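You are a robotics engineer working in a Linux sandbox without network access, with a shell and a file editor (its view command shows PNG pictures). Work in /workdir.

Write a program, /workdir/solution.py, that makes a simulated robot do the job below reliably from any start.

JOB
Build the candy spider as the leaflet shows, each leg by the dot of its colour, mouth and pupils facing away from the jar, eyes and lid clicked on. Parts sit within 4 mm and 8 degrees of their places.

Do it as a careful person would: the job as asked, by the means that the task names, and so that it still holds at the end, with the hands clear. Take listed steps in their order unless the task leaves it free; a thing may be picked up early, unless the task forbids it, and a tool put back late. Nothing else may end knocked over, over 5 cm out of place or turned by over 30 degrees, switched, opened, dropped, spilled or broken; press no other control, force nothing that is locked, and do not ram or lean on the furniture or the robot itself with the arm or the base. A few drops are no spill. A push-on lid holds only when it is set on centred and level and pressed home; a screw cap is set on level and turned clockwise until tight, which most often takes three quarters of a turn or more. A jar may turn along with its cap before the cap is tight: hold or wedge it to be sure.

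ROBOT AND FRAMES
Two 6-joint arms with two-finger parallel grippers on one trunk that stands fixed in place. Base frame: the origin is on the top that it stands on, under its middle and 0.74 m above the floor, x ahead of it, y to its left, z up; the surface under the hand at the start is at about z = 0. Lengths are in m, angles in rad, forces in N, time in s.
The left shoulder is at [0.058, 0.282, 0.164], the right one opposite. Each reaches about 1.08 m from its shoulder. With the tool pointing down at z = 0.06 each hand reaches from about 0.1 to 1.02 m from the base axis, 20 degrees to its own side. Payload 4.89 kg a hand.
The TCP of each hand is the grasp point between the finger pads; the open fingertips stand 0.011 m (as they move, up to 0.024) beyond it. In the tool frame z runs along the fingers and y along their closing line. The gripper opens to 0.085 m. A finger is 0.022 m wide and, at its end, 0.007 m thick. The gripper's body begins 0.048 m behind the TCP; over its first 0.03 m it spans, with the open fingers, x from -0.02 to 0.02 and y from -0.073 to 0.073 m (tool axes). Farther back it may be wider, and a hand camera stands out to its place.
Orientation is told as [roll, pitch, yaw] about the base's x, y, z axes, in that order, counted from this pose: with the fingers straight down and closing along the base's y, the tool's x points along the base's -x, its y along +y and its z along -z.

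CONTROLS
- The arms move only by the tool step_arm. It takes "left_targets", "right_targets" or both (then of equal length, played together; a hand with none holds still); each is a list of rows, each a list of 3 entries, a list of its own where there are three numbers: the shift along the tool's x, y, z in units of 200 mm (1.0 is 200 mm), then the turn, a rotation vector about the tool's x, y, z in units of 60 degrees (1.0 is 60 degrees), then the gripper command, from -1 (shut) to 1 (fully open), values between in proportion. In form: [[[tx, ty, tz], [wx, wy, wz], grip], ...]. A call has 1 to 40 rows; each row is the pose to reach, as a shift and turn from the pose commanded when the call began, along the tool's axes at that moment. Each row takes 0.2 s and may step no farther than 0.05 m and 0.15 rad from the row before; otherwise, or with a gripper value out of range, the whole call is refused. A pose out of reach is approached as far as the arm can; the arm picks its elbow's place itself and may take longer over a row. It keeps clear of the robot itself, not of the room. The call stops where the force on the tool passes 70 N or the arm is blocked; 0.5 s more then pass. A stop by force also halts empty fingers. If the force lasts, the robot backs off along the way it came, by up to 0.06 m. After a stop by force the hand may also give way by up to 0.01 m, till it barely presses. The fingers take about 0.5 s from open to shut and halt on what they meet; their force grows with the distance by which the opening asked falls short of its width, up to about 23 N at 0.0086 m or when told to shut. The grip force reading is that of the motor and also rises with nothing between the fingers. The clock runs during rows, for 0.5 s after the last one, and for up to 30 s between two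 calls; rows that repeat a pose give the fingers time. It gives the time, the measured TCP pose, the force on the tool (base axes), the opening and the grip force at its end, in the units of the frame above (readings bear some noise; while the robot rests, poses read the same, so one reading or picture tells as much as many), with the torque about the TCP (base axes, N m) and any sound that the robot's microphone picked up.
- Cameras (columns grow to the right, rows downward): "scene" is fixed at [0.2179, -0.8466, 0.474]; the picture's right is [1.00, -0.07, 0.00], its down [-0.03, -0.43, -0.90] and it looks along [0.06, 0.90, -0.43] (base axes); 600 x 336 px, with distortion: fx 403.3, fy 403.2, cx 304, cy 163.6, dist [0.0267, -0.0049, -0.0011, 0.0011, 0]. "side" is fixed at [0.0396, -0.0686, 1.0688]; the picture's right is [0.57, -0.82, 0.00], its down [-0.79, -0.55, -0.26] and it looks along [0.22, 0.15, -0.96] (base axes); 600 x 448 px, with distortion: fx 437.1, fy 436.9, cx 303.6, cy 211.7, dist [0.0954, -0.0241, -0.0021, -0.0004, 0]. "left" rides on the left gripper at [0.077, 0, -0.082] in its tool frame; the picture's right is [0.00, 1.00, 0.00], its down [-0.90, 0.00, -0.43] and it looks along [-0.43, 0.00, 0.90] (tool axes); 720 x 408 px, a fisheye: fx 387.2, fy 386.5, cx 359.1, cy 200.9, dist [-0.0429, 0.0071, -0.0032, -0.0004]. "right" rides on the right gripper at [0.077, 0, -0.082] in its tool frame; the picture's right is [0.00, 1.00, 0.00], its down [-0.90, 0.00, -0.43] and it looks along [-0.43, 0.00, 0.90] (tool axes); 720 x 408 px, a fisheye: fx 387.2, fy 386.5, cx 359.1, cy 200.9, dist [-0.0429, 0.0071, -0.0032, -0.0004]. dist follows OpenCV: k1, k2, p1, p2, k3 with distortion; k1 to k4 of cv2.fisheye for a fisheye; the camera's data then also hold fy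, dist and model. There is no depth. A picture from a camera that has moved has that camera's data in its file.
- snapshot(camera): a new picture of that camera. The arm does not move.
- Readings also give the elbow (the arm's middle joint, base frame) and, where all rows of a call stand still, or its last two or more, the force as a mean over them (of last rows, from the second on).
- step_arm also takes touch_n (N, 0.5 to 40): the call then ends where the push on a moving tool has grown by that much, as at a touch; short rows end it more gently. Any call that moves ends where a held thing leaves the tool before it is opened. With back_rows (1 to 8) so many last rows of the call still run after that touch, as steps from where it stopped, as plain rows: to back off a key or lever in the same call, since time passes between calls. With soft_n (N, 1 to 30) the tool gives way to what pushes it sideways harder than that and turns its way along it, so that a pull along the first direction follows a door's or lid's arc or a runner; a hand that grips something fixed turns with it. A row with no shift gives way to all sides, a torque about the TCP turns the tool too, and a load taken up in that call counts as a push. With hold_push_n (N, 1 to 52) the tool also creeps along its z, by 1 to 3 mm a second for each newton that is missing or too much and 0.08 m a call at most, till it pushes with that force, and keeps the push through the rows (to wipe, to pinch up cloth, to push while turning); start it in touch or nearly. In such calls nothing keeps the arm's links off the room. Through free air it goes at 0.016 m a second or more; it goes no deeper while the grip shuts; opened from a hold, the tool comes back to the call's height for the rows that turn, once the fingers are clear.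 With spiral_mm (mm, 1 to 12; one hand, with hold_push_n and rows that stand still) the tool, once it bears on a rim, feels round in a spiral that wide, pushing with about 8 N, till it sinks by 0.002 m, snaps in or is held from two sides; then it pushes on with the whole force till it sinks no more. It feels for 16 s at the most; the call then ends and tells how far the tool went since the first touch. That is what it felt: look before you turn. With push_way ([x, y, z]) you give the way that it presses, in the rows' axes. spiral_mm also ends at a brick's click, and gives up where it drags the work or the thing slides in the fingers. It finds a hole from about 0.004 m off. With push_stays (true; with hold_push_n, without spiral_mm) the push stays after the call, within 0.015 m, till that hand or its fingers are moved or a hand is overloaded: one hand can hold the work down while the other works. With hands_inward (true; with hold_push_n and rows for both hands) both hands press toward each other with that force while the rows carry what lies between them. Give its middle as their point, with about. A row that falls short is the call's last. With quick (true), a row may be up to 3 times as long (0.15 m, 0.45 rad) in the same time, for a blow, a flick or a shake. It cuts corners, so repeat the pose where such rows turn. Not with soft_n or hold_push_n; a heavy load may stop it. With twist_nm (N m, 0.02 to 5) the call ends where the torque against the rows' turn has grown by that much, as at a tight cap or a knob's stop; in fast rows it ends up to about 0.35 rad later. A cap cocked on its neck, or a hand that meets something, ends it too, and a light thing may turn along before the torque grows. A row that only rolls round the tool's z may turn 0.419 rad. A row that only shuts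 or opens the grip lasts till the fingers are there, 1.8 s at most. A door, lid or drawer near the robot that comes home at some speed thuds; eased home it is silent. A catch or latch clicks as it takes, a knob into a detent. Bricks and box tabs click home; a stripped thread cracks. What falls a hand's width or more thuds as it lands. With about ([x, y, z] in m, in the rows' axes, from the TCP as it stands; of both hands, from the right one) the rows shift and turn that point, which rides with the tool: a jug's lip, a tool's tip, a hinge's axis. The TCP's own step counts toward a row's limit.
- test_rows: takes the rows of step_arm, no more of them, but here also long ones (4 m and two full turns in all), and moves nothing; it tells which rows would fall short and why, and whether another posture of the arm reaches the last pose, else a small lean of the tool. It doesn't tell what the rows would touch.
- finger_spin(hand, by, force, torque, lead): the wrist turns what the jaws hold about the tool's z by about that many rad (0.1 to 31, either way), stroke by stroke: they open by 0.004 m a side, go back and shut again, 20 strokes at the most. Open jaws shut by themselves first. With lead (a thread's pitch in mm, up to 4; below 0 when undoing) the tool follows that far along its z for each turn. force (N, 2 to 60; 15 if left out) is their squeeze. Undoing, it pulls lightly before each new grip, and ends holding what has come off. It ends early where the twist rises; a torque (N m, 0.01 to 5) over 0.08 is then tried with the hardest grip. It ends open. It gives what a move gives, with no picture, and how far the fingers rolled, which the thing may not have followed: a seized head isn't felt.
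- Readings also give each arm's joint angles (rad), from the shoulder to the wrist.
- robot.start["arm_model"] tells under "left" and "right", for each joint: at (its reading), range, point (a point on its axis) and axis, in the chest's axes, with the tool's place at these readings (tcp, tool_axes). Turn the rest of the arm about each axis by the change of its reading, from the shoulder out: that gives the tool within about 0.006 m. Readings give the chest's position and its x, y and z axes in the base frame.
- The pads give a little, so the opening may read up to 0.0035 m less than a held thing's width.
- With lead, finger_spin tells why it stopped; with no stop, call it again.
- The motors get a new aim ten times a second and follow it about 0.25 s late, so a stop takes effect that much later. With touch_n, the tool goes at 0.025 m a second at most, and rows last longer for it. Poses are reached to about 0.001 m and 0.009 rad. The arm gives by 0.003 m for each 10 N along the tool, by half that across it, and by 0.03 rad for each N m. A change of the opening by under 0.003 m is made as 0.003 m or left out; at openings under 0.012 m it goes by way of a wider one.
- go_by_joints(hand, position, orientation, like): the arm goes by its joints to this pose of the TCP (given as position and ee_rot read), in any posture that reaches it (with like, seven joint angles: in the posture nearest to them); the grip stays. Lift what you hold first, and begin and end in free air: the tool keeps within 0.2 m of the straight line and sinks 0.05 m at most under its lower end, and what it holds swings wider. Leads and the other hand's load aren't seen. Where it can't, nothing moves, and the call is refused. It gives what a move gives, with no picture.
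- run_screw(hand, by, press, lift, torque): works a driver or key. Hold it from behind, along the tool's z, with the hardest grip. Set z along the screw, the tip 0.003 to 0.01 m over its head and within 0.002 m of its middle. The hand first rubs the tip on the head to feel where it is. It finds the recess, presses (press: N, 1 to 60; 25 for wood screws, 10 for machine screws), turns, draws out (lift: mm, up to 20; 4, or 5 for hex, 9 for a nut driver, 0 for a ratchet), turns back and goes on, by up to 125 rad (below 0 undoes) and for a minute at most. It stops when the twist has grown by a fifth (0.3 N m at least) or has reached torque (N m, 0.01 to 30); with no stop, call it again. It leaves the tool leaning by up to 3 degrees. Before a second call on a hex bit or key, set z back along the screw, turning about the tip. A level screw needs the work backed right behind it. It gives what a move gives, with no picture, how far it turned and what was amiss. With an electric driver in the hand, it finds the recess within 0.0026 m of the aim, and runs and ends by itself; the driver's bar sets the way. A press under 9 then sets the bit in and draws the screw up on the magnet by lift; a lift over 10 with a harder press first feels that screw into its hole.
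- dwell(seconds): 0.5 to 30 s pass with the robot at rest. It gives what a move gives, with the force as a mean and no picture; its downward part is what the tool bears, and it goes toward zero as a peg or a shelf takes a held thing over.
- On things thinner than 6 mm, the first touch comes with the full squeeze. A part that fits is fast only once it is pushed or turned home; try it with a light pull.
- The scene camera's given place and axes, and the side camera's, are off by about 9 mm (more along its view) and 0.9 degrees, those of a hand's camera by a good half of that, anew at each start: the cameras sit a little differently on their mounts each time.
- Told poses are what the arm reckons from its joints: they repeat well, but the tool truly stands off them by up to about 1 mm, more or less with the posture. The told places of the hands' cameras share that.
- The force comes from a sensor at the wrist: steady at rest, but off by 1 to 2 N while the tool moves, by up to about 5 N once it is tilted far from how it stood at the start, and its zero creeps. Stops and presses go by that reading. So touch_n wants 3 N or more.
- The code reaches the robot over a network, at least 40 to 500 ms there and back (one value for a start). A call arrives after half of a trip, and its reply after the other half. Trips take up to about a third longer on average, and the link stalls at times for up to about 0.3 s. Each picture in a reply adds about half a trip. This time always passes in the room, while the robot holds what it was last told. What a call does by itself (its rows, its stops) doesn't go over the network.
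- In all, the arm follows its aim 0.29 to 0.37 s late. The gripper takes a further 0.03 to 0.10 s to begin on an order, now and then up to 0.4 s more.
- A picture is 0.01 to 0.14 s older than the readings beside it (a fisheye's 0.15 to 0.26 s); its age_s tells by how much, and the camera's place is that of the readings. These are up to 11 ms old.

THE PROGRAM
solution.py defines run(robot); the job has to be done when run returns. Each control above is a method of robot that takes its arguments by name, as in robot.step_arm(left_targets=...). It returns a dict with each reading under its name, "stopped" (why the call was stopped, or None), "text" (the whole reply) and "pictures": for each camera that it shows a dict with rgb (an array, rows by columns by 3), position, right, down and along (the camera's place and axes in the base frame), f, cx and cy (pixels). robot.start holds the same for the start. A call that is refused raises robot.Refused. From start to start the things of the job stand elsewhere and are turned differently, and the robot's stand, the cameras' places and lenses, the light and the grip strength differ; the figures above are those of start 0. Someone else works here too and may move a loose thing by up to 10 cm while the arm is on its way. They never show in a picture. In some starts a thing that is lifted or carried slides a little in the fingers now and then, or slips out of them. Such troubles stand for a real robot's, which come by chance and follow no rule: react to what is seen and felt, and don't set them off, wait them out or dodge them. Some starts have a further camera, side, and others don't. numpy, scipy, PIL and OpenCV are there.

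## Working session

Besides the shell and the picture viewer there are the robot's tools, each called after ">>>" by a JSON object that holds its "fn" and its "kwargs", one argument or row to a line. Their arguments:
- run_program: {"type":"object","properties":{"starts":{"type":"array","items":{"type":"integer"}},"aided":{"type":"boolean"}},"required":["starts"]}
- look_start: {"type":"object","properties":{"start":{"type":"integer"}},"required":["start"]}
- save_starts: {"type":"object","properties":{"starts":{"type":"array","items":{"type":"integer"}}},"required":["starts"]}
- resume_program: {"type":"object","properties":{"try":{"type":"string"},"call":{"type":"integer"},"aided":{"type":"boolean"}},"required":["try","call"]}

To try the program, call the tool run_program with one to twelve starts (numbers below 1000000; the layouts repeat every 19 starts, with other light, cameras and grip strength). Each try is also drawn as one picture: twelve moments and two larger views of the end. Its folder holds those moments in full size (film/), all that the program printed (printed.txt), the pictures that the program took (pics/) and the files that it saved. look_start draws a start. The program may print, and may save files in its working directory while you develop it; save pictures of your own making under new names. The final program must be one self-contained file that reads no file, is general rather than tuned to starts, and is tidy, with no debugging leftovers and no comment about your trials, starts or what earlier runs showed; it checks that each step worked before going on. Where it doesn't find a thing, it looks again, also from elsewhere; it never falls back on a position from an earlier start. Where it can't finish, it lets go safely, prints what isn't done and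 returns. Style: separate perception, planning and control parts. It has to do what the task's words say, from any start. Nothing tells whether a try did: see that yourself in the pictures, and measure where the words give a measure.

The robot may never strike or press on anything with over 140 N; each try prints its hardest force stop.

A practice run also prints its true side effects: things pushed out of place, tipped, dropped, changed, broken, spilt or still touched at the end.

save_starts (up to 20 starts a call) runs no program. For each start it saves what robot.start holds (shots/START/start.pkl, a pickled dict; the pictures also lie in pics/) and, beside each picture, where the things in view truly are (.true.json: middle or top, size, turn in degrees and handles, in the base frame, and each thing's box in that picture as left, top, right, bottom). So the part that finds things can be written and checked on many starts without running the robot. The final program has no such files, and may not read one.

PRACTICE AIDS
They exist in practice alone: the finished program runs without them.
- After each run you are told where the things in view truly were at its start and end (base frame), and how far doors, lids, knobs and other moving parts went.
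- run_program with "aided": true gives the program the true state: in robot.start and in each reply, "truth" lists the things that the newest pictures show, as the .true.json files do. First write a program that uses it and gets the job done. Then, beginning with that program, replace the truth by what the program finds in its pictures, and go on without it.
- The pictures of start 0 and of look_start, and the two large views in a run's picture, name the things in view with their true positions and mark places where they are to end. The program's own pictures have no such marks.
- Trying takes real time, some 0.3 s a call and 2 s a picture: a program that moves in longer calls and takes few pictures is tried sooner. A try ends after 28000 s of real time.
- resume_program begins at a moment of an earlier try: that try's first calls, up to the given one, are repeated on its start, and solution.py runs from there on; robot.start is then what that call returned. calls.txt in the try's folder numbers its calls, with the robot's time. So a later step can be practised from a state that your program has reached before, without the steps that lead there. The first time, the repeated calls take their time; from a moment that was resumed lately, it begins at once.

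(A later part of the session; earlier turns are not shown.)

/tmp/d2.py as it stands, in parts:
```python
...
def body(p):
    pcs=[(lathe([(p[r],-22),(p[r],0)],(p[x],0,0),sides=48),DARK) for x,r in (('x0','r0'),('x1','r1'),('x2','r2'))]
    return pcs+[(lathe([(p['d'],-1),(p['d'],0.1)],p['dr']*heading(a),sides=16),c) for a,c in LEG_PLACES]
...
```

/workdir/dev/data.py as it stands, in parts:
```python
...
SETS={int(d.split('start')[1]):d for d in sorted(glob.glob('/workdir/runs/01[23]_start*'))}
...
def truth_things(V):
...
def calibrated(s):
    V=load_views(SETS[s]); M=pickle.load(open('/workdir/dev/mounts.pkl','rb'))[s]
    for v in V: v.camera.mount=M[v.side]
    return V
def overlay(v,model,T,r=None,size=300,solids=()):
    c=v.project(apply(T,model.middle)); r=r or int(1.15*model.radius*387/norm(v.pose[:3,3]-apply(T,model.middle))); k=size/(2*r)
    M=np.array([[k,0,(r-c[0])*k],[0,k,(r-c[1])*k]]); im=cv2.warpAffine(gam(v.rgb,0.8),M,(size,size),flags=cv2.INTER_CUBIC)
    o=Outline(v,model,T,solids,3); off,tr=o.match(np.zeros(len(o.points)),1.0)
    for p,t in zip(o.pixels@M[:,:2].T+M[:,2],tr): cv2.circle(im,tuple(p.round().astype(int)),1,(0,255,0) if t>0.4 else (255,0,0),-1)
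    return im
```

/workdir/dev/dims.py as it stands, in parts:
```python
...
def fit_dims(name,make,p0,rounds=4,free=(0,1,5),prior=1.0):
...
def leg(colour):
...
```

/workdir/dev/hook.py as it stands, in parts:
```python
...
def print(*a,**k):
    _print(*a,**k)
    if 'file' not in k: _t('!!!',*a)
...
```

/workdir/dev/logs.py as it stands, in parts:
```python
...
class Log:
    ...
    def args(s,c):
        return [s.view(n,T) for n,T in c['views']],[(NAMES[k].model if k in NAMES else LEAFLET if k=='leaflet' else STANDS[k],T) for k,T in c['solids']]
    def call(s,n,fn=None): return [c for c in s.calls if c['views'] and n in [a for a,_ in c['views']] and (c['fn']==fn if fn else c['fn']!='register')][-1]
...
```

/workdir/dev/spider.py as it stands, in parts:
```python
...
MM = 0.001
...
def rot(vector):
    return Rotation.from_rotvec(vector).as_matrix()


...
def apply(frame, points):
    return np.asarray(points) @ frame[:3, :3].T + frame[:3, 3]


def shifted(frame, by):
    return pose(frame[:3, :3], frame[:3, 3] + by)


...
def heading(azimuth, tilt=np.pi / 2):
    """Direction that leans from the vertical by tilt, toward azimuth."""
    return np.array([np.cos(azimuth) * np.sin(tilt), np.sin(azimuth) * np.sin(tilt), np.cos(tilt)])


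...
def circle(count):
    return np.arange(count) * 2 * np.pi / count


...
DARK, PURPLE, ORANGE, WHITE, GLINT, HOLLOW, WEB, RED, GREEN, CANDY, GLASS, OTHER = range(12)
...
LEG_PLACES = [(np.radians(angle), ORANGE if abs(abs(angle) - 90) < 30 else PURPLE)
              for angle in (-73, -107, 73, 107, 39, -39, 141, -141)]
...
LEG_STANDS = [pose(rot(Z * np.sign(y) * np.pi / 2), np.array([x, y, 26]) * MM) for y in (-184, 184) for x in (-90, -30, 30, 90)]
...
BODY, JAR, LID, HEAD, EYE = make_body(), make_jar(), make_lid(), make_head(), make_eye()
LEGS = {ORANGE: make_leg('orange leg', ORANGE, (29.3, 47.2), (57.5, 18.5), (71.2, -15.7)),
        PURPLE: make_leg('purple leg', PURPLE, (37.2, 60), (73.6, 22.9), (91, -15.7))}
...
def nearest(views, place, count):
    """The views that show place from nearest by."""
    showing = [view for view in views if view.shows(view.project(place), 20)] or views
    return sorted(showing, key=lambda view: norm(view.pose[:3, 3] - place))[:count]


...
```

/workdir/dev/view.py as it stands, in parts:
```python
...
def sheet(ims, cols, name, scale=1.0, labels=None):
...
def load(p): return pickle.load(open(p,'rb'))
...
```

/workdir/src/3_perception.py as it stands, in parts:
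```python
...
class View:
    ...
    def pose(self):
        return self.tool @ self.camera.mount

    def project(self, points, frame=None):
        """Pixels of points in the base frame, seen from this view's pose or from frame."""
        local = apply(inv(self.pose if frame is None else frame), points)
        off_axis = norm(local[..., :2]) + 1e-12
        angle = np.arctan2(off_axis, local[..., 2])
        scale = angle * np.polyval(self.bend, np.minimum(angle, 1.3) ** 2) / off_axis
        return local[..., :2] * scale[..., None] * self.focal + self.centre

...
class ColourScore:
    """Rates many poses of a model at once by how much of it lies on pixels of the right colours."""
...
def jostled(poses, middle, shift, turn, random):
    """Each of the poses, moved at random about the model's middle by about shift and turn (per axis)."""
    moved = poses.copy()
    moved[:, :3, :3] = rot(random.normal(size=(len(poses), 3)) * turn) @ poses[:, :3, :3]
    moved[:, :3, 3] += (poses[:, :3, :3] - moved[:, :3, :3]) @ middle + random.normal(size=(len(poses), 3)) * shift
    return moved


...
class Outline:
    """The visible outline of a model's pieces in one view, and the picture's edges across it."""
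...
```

View /workdir/v/o.png

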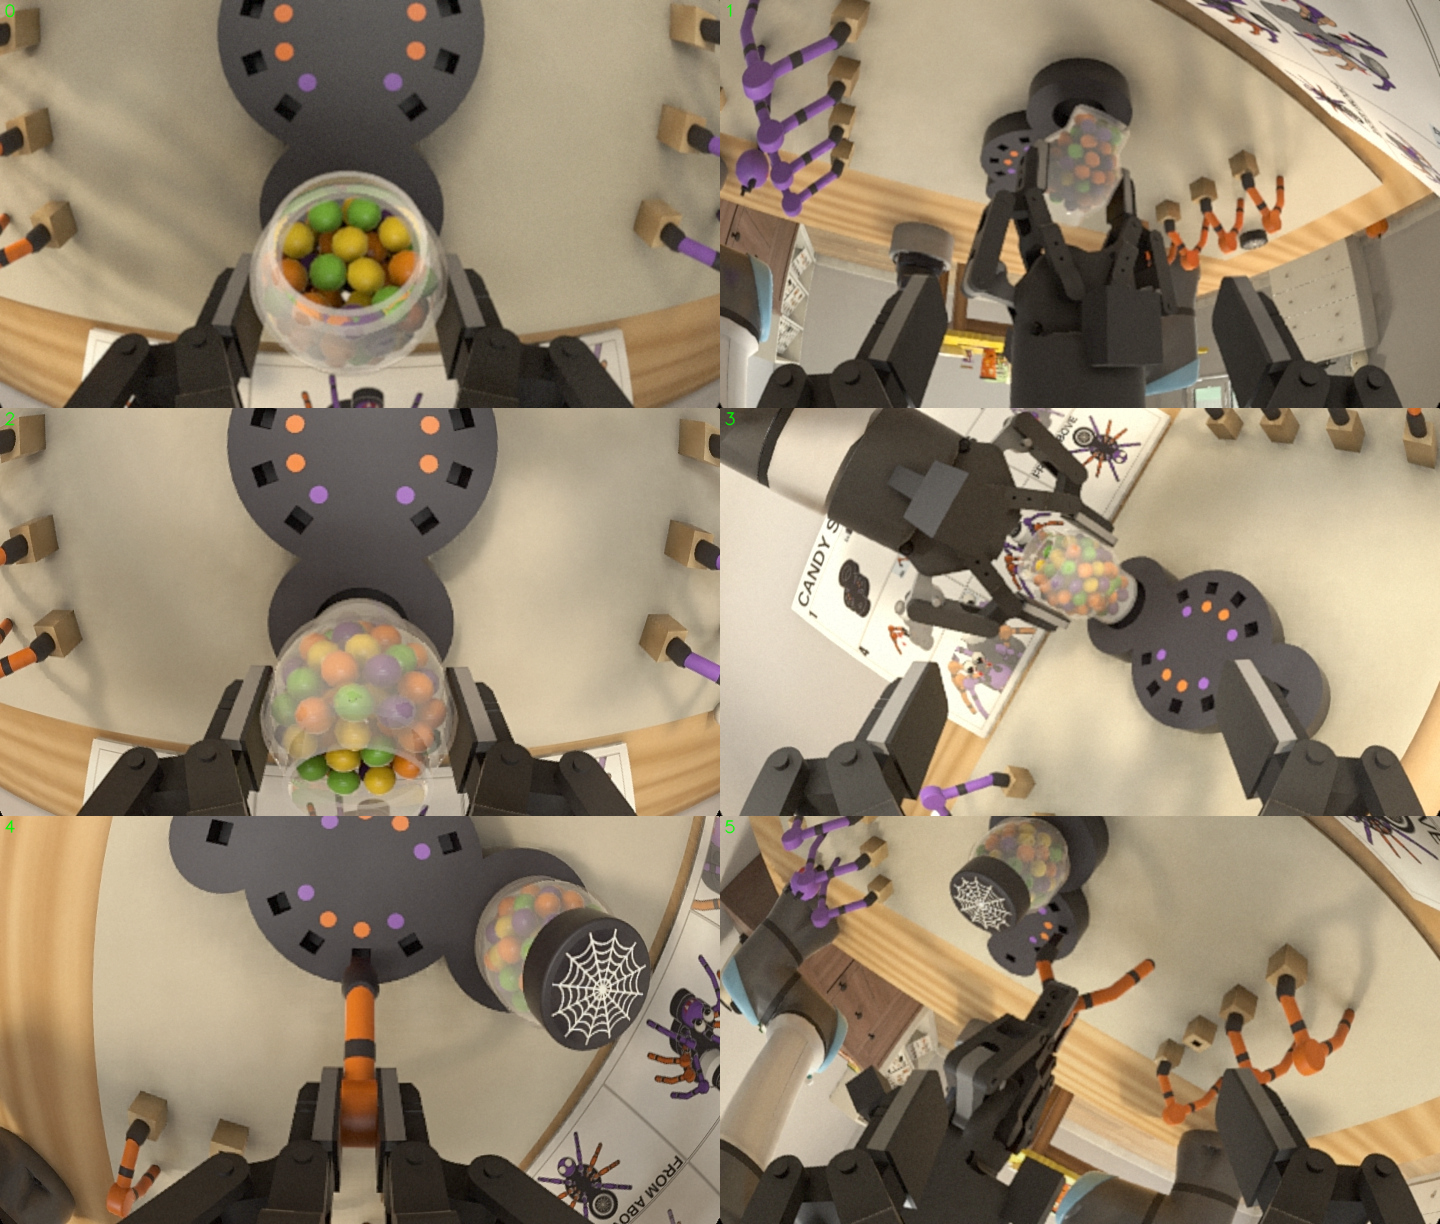

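```bash
cd /workdir && ./py - <<'EOF'
from logs import *
for r,n in (('015_start3',79),('015_start1',122)):
    a=Log(r); c=a.call(n); print([(k,T[:2,3].round(3).tolist()) for k,T in c['solids'] if isinstance(k,str)])
for s in SETS:
    V=calibrated(s); T=truth_things(V); o=[v for v in V if v.tag=='over']; body=[t for t in T if t.kind is BODY][0]; board=shifted(body.pose,-Z*body.pose[2,3])
    out=[]
    for st in LEG_STANDS:
        st=board@st; vs=nearest(o,st[:3,3],3)
        g=jostled(np.tile(st,(30,1,1)),0*Z,(MM,MM,0),0.03*Z,np.random.default_rng(0))
        out.append(tuple(round(float(ColourScore(k.model,vs,[])(g).max()),2) for k in LEGS.values()))
    print(s,out)
EOF
grep -E "^==|lower short|!!!" runs/015_start1/trace.txt | cut -c1-100 | sed -n 1,75p | tr '\n' '|'
```

```text
[('body', [0.304, -0.06]), ('orange leg', [0.214, -0.244]), ('purple leg', [0.214, 0.124]), ('purple leg', [0.274, 0.124]), ('purple leg', [0.334, 0.124]), ('purple leg', [0.394, 0.124]), ('lid', [0.265, -0.436]), ('head', [0.153, 0.25]), ('eye', [0.352, 0.35]), ('eye', [0.447, 0.322]), ('leaflet', [0.304, -0.06])]
[('body', [0.354, -0.009]), ('orange leg', [0.264, -0.194]), ('orange leg', [0.324, -0.194]), ('purple leg', [0.264, 0.174]), ('purple leg', [0.324, 0.174]), ('purple leg', [0.384, 0.174]), ('purple leg', [0.444, 0.174]), ('lid', [0.338, -0.415]), ('head', [0.222, 0.32]), ('eye', [0.399, 0.408]), ('eye', [0.529, 0.338]), ('leaflet', [0.354, -0.01])]
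11 [(0.11, -0.59), (0.07, -0.64), (-0.08, -0.43), (-0.01, -0.49), (-0.53, 0.37), (-0.5, 0.35), (-0.53, 0.39), (-0.54, 0.38)]
14 [(0.05, -0.58), (0.05, -0.52), (-0.05, -0.45), (0.01, -0.5), (-0.52, 0.36), (-0.46, 0.33), (-0.5, 0.39), (-0.54, 0.38)]
4 [(0.1, -0.63), (-0.04, -0.45), (-0.0, -0.51), (-0.01, -0.51), (-0.57, 0.31), (-0.55, 0.37), (-0.57, 0.35), (-0.55, 0.33)]
0 [(0.1, -0.61), (0.1, -0.53), (0.11, -0.58), (0.15, -0.61), (-0.5, 0.34), (-0.58, 0.26), (-0.6, 0.33), (-0.37, 0.24)]
12 [(0.02, -0.6), (-0.01, -0.7), (-0.02, -0.61), (-0.1, -0.64), (-0.58, 0.32), (-0.49, 0.33), (-0.39, 0.3), (-0.57, 0.38)]
13 [(-0.07, -0.66), (-0.12, -0.61), (-0.23, -0.64), (-0.22, -0.7), (-0.44, 0.25), (-0.41, 0.26), (-0.57, 0.36), (-0.54, 0.32)]
15 [(0.05, -0.6), (0.06, -0.59), (0.04, -0.49), (0.02, -0.45), (-0.59, 0.28), (-0.59, 0.33), (-0.53, 0.31), (-0.4, 0.2)]
16 [(0.05, -0.6), (0.09, -0.56), (0.06, -0.58), (0.06, -0.39), (-0.48, 0.36), (-0.6, 0.3), (-0.57, 0.37), (-0.52, 0.39)]
3 [(0.1, -0.6), (-0.03, -0.59), (-0.17, -0.44), (-0.08, -0.51), (-0.54, 0.35), (-0.46, 0.32), (-0.53, 0.4), (-0.54, 0.39)]
5 [(-0.07, -0.61), (-0.0, -0.5), (-0.09, -0.45), (-0.1, -0.5), (-0.57, 0.3), (-0.51, 0.3), (-0.49, 0.31), (-0.54, 0.33)]
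8 [(-0.15, -0.55), (-0.2, -0.59), (-0.13, -0.47), (-0.07, -0.45), (-0.62, 0.28), (-0.54, 0.31), (-0.52, 0.29), (-0.38, 0.25)]
9 [(0.01, -0.52), (0.03, -0.57), (0.05, -0.42), (-0.02, -0.45), (-0.55, 0.33), (-0.59, 0.33), (-0.54, 0.34), (-0.39, 0.24)]
== jar (call 53, 56s)|!!! jar: the jar left the fingers|== jar (call 73, 80s)|  lower short 2.8 1.3s|== lid (call 146, 153s)|  lower short 0.5 1.2s|== orange leg at -73 degrees (call 187, 197s)|  lower short 10.4 1.0s|  lower short 13.1 0.7s|  lower short 7.0 1.2s|  lower short 13.4 0.9s|  lower short 11.0 0.9s|!!! orange leg at -73 degrees: the part doesn't go in|  lower short 27.2 0.8s|== orange leg at -73 degrees (call 280, 275s)|!!! orange leg at -73 degrees: the right hand was stopped on its way|== orange leg at -73 degrees (call 291, 289s)|!!! orange leg at -73 degrees: no grip on the part|== orange leg at -73 degrees (call 324, 325s)|!!! orange leg at -73 degrees: no grip on the part|== orange leg at -73 degrees (call 354, 361s)|!!! orange leg at -73 degrees: no grip on the part|== orange leg at -73 degrees (call 361, 371s)|!!! orange leg at -73 degrees: no grip on the part|== orange leg at -73 degrees (call 368, 381s)|!!! orange leg at -73 degrees: no grip on the part|== orange leg at -73 degrees (call 402, 422s)|!!! orange leg at -73 degrees: no grip on the part|== orange leg at -107 degrees (call 408, 431s)|!!! orange leg at -107 degrees: the orange leg is no longer where it was|== orange leg at -107 degrees (call 442, 479s)|!!! orange leg at -107 degrees: the right hand was stopped on its way|== orange leg at -107 degrees (call 446, 487s)|!!! orange leg at -107 degrees: the orange leg is no longer where it was|== orange leg at -107 degrees (call 456, 502s)|!!! orange leg at -107 degrees: the fingers met something on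 their way to the orange leg|== orange leg at -107 degrees (call 472, 526s)|!!! orange leg at -107 degrees: the fingers met something on their way to the orange leg|== orange leg at -107 degrees (call 519, 590s)|!!! orange leg at -107 degrees: no grip on the part|== orange leg at -107 degrees (call 526, 600s)|!!! orange leg at -107 degrees: the orange leg is no longer where it was|== orange leg at -107 degrees (call 535, 615s)|!!! orange leg at -107 degrees: the right hand was stopped on its way|== orange leg at 73 degrees (call 539, 622s)|!!! orange leg at 73 degrees: the fingers met something on their way to the orange leg|== orange leg at 73 degrees (call 556, 642s)|!!! orange leg at 73 degrees: the fingers met something on their way to the orange leg|== orange leg at 73 degrees (call 569, 659s)|!!! orange leg at 73 degrees: the fingers met something on their way to the orange leg|== orange leg at 73 degrees (call 583, 676s)|!!! orange leg at 73 degrees: the fingers met something on their way to the orange leg|== orange leg at 73 degrees (call 596, 696s)|!!! orange leg at 73 degrees: the fingers met something on their way to the orange leg|== orange leg at 73 degrees (call 612, 716s)|!!! orange leg at 73 degrees: the fingers met something on their way to the orange leg|== orange leg at 73 degrees (call 628, 733s)|!!! orange leg at 73 degrees: the fingers met something on their way to the orange leg|== orange leg at 73 degrees (call 644, 752s)|!!! orange leg at 73 degrees: the fingers met something on their way to the orange leg|== orange leg at 107 degrees (call 660, 769s)|!!! orange leg at 107 degrees: the fingers met something on their way to the orange leg|== orange leg at 107 degrees (call 672, 785s)|!!! orange leg at 107 degrees: the fingers met something on their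 way to the orange leg|== orange leg at 107 degrees (call 688, 800s)|!!! orange leg at 107 degrees: the fingers met something on their way to the orange leg|== orange leg at 107 degrees (call 704, 815s)|!!! orange leg at 107 degrees: the fingers met something on their way to the orange leg|== orange leg at 107 degrees (call 720, 832s)|!!! orange leg at 107 degrees: the fingers met something on their way to the orange leg|== orange leg at 107 degrees (call 732, 848s)|!!! orange leg at 107 degrees: the fingers met something on their way to the orange leg|== orange leg at 107 degrees (call 748, 864s)|!!! orange leg at 107 degrees: the fingers met something on their way to the orange leg|== orange leg at 107 degrees (call 765, 881s)|
```

```bash
cd /workdir && awk '/== orange leg at -73/{f++} f==1' runs/015_start1/trace.txt | cut -c1-150 | grep -E "touch_n|misfit|lower|refit" | sed -n 1,60p; ./py - <<'EOF'
from logs import *
b=Log('015_start1'); ims=[]
for n in (213,216,223,226):
    try: c=b.call(n)
    except IndexError: continue
    V,S=b.args(c); body=[T for m,T in S if m is BODY.model][0]
    for v in V:
        ctr=v.project(apply(c['out'],[0,0,-0.01])); r=40 if v.side=='right' else 30; k=400/(2*r)
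        M=np.array([[k,0,(r-ctr[0])*k],[0,k,(r-ctr[1])*k]]); im=cv2.warpAffine(gam(v.rgb,0.5),M,(400,400),flags=cv2.INTER_CUBIC)
        o=Outline(v,LEGS[ORANGE].model,c['out'],S,3)
        for p in o.pixels@M[:,:2].T+M[:,2]: cv2.circle(im,tuple(p.round().astype(int)),1,(0,255,0),-1)
        for az,_ in LEG_PLACES:
            T=body@pose(rot(Z*az),0.038*heading(az)); P=v.project(apply(T,np.array([[-4,-4,0],[-4,4,0],[4,4,0],[4,-4,0]])*MM))@M[:,:2].T+M[:,2]
            cv2.polylines(im,[P.round().astype(np.int32)],True,(255,0,0),1)
        ims.append(im)
sheet(ims,4,'o')
EOF
```

```text
    #204 r n11 t443 [ 0.3247 -0.223   0.0844] F [-0.4 -1.  -0.2] w 0.036 {'touch_n': 5}  
  refit orange leg [210, 211] d [-0.2  0.3 -0.1] r [ 0.6  0.7 -1.1] s0.52 n[173, 170] ERR [-0.4  1.1  0.4] yaw -1.1 tilt 0.5/1
  misfit [ 0.9 -0.5  4. ] origin [ 1.6 -0.1  4.2] 1.4deg
  refit orange leg [213, 214] d [ 0.   0.1 -0.1] r [ 0.2 -0.1 -0. ] s0.50 n[172, 166] ERR [-0.4  1.9  0.4] yaw -0.9 tilt 0.5/0
  misfit [-0.1 -0.1 -0.1] origin [-0.1  0.   0.1] 0.4deg
    #215 r n8 t462 [ 0.3735 -0.0732  0.0973] F [-0.1 -0.5 -0.5] w 0.012 {'touch_n': 3.5} stopped in row 6 (right hand): the force on the tool changed 
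  lower short 10.4 1.0s
  refit orange leg [216, 217] d [-0.2  0.2  0.5] r [-0.3  0.2 -0.2] s0.50 n[164, 146] ERR [0.1 2.  0.3] yaw -1.1 tilt 0.5/1
  misfit [-0.7  0.9 10.9] origin [-0.7  1.  11.1] 0.6deg
  refit orange leg [219, 220] d [ 0.2 -0.1 -0.4] r [ 0.3 -0.   0.3] s0.51 n[172, 168] ERR [-0.6  1.4  0.2] yaw -0.9 tilt 0.3/1
  misfit [ 0.1 -0.5  4.9] origin [-0.  -0.6  4.8] 0.3deg
    #225 r n8 t472 [ 0.3735 -0.0744  0.0998] F [-0.1 -0.8  1. ] w 0.012 {'touch_n': 3.5} stopped in row 5 (right hand): the force on the tool changed 
  lower short 13.1 0.7s
  refit orange leg [226, 227] d [ 0.  -0.   0.1] r [-0.1 -0.2 -0. ] s0.52 n[164, 154] ERR [-0.7  1.5  0.5] yaw -0.9 tilt 0.4/1
  misfit [-0.3 -0.4 13.2] origin [-0.3 -0.4 13.3] 0.3deg
  refit orange leg [229, 230] d [ 0.1 -0.1 -0.1] r [-0.1  0.1  0.3] s0.51 n[173, 166] ERR [-0.1  1.7  0.8] yaw -0.7 tilt 0.4/1
  misfit [0.3 0.  3.5] origin [ 0.2 -0.1  3.2] 0.6deg
    #235 r n8 t483 [ 0.3734 -0.0733  0.0937] F [-0.2 -0.4  0. ] w 0.012 {'touch_n': 3.5} stopped in row 7 (right hand): the force on the tool changed 
  lower short 7.0 1.2s
  refit orange leg [236, 237] d [-0.2  0.2  0.3] r [ 0.2  0.1 -0.4] s0.51 n[160, 144] ERR [0.3 1.8 0.6] yaw -1.1 tilt 0.6/1
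  misfit [-0.8  0.9  7.2] origin [-0.6  1.1  7.5] 0.6deg
  refit orange leg [239, 240] d [ 0.2 -0.1 -0.2] r [-0.1 -0.1  0.2] s0.51 n[173, 166] ERR [0.4 1.1 0.7] yaw -0.4 tilt 0.4/0
  misfit [-1.1  0.3  4.4] origin [-0.6  0.4  4.4] 1.1deg
  refit orange leg [245, 246] d [-0.  -0.  -0.1] r [0.1 0.1 0. ] s0.51 n[171, 167] ERR [-0.2  1.9  0.5] yaw -0.6 tilt 0.6/1
  misfit [ 0.4 -0.4  0. ] origin [ 0.6 -0.2  0.3] 0.6deg
  refit orange leg [251, 252] d [-0.1  0.   0.1] r [ 0.2 -0.1 -0.3] s0.51 n[173, 167] ERR [0.1 1.6 0.8] yaw -1.4 tilt 0.4/1
  misfit [0.6 0.4 0.4] origin [0.7 0.5 0.4] 0.4deg
  refit orange leg [257, 258] d [-0.1 -0.  -0. ] r [-0.   0.3 -0. ] s0.51 n[172, 167] ERR [0.2 1.4 0.6] yaw -1.4 tilt 0.2/1
  misfit [ 0.8 -0.6  0.1] origin [ 0.9 -0.5  0.2] 0.2deg
    #263 r n8 t512 [ 0.3746 -0.0742  0.1002] F [-0.1 -0.9  1.3] w 0.012 {'touch_n': 3.5} stopped in row 5 (right hand): the force on the tool changed 
  lower short 13.4 0.9s
  refit orange leg [264, 265] d [ 0.2 -0.   0.1] r [-0.2 -0.1  0.4] s0.51 n[164, 153] ERR [-0.1  1.2  0.9] yaw -1.0 tilt 0.4/1
  misfit [ 0.6  0.2 13.6] origin [ 0.4 -0.1 13.3] 0.7deg
  refit orange leg [267, 268] d [-0.   0.1  0.1] r [-0.1 -0.1  0. ] s0.51 n[172, 169] ERR [0.1 1.8 0.9] yaw -0.5 tilt 0.2/1
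  misfit [0.8 0.5 4.5] origin [0.3 0.4 4.6] 0.9deg
    #273 r n8 t522 [ 0.3741 -0.0735  0.0977] F [-1.3  2.7 -1. ] w 0.012 {'touch_n': 3.5} stopped in row 5 (right hand): the force on the tool changed 
  lower short 11.0 0.9s
  refit orange leg [274, 275] d [-0.2 -0.   0.1] r [ 0.   0.2 -0.4] s0.52 n[162, 149] ERR [-0.1  2.2  0.5] yaw -0.6 tilt 0.4/1
  misfit [-0.7  1.  11.2] origin [-0.7  1.  11.2] 0.5deg
    #278 r n11 t529 [ 0.3848 -0.2243  0.1092] F [ 0.  -0.4 -0.4] w 0.012 {'touch_n': 3.5} stopped in row 3 (right hand): the force on the tool changed
  lower short 27.2 0.8s
```

View /workdir/v/o.png

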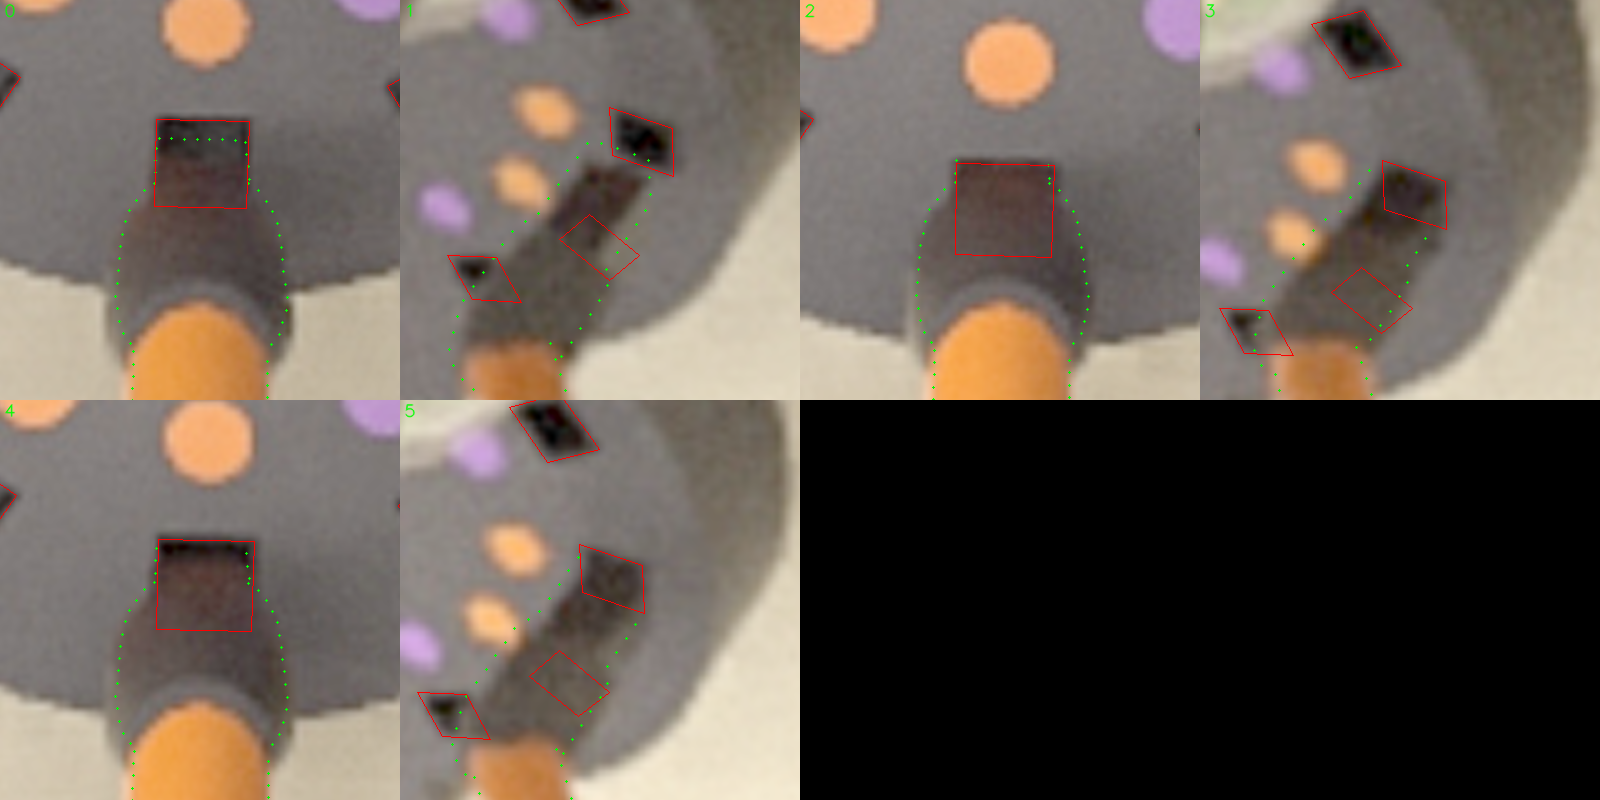

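```bash
cd /workdir && cat > dev/dims2.py <<'EOF'
from dims import *
base=dict(z0=12.8,cr=6.15,ch=12,cd=7.5,kr=10.7,kw=5.75,r0=4.7,r1=4.7,r2=4.7,e=0.2,h=2.8,m0=21,m1=21,m2=21)
name,col,p={'o':('orange leg',ORANGE,dict(base,ku=29.3,kz=47.2,bu=57.5,bz=18.5,fu=71.2,fz=-15.7)),'p':('purple leg',PURPLE,dict(base,ku=37.2,kz=60,bu=73.6,bz=22.9,fu=91,fz=-15.7))}[sys.argv[1]]
m,D,poses=fit_dims(name,leg(col),p,rounds=5,free=(0,1,5))
print(np.array([(P-d[0])[:3,3] for P,d in zip(poses,D)]).T*1000)
ims=[overlay(v,m,poses[i],size=500,solids=D[i][2]) for i in (0,4) for v in D[i][1]]
sheet(ims,3,'leg'+sys.argv[1])
EOF
(./py dev/dims2.py o > /tmp/o.txt &  ./py dev/dims2.py p > /tmp/p.txt; wait); tail -n 4 /tmp/o.txt /tmp/p.txt; ./py - <<'EOF'
import pickle
L=pickle.load(open('/workdir/runs/007_start1/log.pkl','rb'))
print([(i,e['tag'],e['side'][0]) for i,e in enumerate(L)])
EOF
```

```text
==> /tmp/o.txt <==
orange leg 4 support 0.812 rms 0.64 {'z0': 13.18, 'cr': 6.27, 'ch': 12.3, 'cd': 7.84, 'kr': 10.63, 'kw': 5.72, 'r0': 4.66, 'r1': 4.65, 'r2': 4.51, 'e': 0.27, 'h': 2.62, 'm0': 21.47, 'm1': 20.97, 'm2': 21.01, 'ku': 29.04, 'kz': 47.21, 'bu': 57.3, 'bz': 18.4, 'fu': 70.87, 'fz': -15.76}
[[ 0.6138  0.3473  0.8151  0.7485 -0.7369 -0.4523  0.3425  0.057   0.4346  0.2469  0.5673  0.406 ]
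 [-0.3812 -0.4483 -0.2457 -0.2931 -0.2706 -0.2641 -0.324  -0.4217 -0.178  -0.1521 -0.6109 -0.2603]
 [-0.0008  0.0015  0.0003  0.0033 -0.0013 -0.0007  0.0003  0.0013 -0.0031 -0.0005  0.0005 -0.0006]]

==> /tmp/p.txt <==
purple leg 4 support 0.913 rms 0.71 {'z0': 12.91, 'cr': 6.2, 'ch': 11.27, 'cd': 9.15, 'kr': 10.71, 'kw': 5.74, 'r0': 4.79, 'r1': 4.73, 'r2': 4.64, 'e': 0.21, 'h': 3.54, 'm0': 21.57, 'm1': 20.96, 'm2': 21.06, 'ku': 37.08, 'kz': 59.97, 'bu': 73.49, 'bz': 22.85, 'fu': 90.92, 'fz': -15.66}
[[ 0.3915  0.1806  0.4666  0.2241 -0.5124 -0.6512  0.4583 -0.2986 -0.2512  0.2331  0.1371  1.0524]
 [-0.1066  0.3125  0.0222  0.1216  0.2115 -0.5359  0.3884 -0.0209 -0.1332  0.3503 -0.0859  0.6447]
 [-0.0033  0.0018 -0.0015 -0.0029 -0.0012 -0.0054  0.0038 -0.0011 -0.0013 -0.0003  0.0057  0.0027]]
[(0, 'lid_pre', 'r'), (1, 'lid_grip', 'r'), (2, 'lid_own', 'r'), (3, 'lid', 'l'), (4, 'lid', 'l'), (5, 'lid', 'l'), (6, 'lid_after', 'r'), (7, 'jar_pre', 'r'), (8, 'jar_grip', 'r'), (9, 'jar_own', 'r'), (10, 'jar', 'l'), (11, 'jar', 'l'), (12, 'jar', 'l'), (13, 'jar', 'l'), (14, 'jar_after', 'r'), (15, 'eye_pre', 'r'), (16, 'eye_grip', 'r'), (17, 'eye_own', 'r'), (18, 'eye', 'l'), (19, 'eye', 'l'), (20, 'eye', 'l'), (21, 'eye', 'l'), (22, 'eye', 'l'), (23, 'eye', 'l'), (24, 'eye_after', 'r'), (25, 'short_pre', 'r'), (26, 'short_grip', 'r'), (27, 'short_own', 'r'), (28, 'short', 'l'), (29, 'short', 'l'), (30, 'short', 'l'), (31, 'short', 'l'), (32, 'short', 'l'), (33, 'short_after', 'r'), (34, 'long_pre', 'r'), (35, 'long_grip', 'r'), (36, 'long_own', 'r'), (37, 'long', 'l'), (38, 'long', 'l'), (39, 'long', 'l'), (40, 'long', 'l'), (41, 'long', 'l'), (42, 'long_after', 'r'), (43, 'head_pre', 'r'), (44, 'head_grip', 'r'), (45, 'head_own', 'r'), (46, 'head', 'l'), (47, 'head', 'l'), (48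, 'head', 'l'), (49, 'head', 'l'), (50, 'head', 'l'), (51, 'head', 'l'), (52, 'head_after', 'r')]
```

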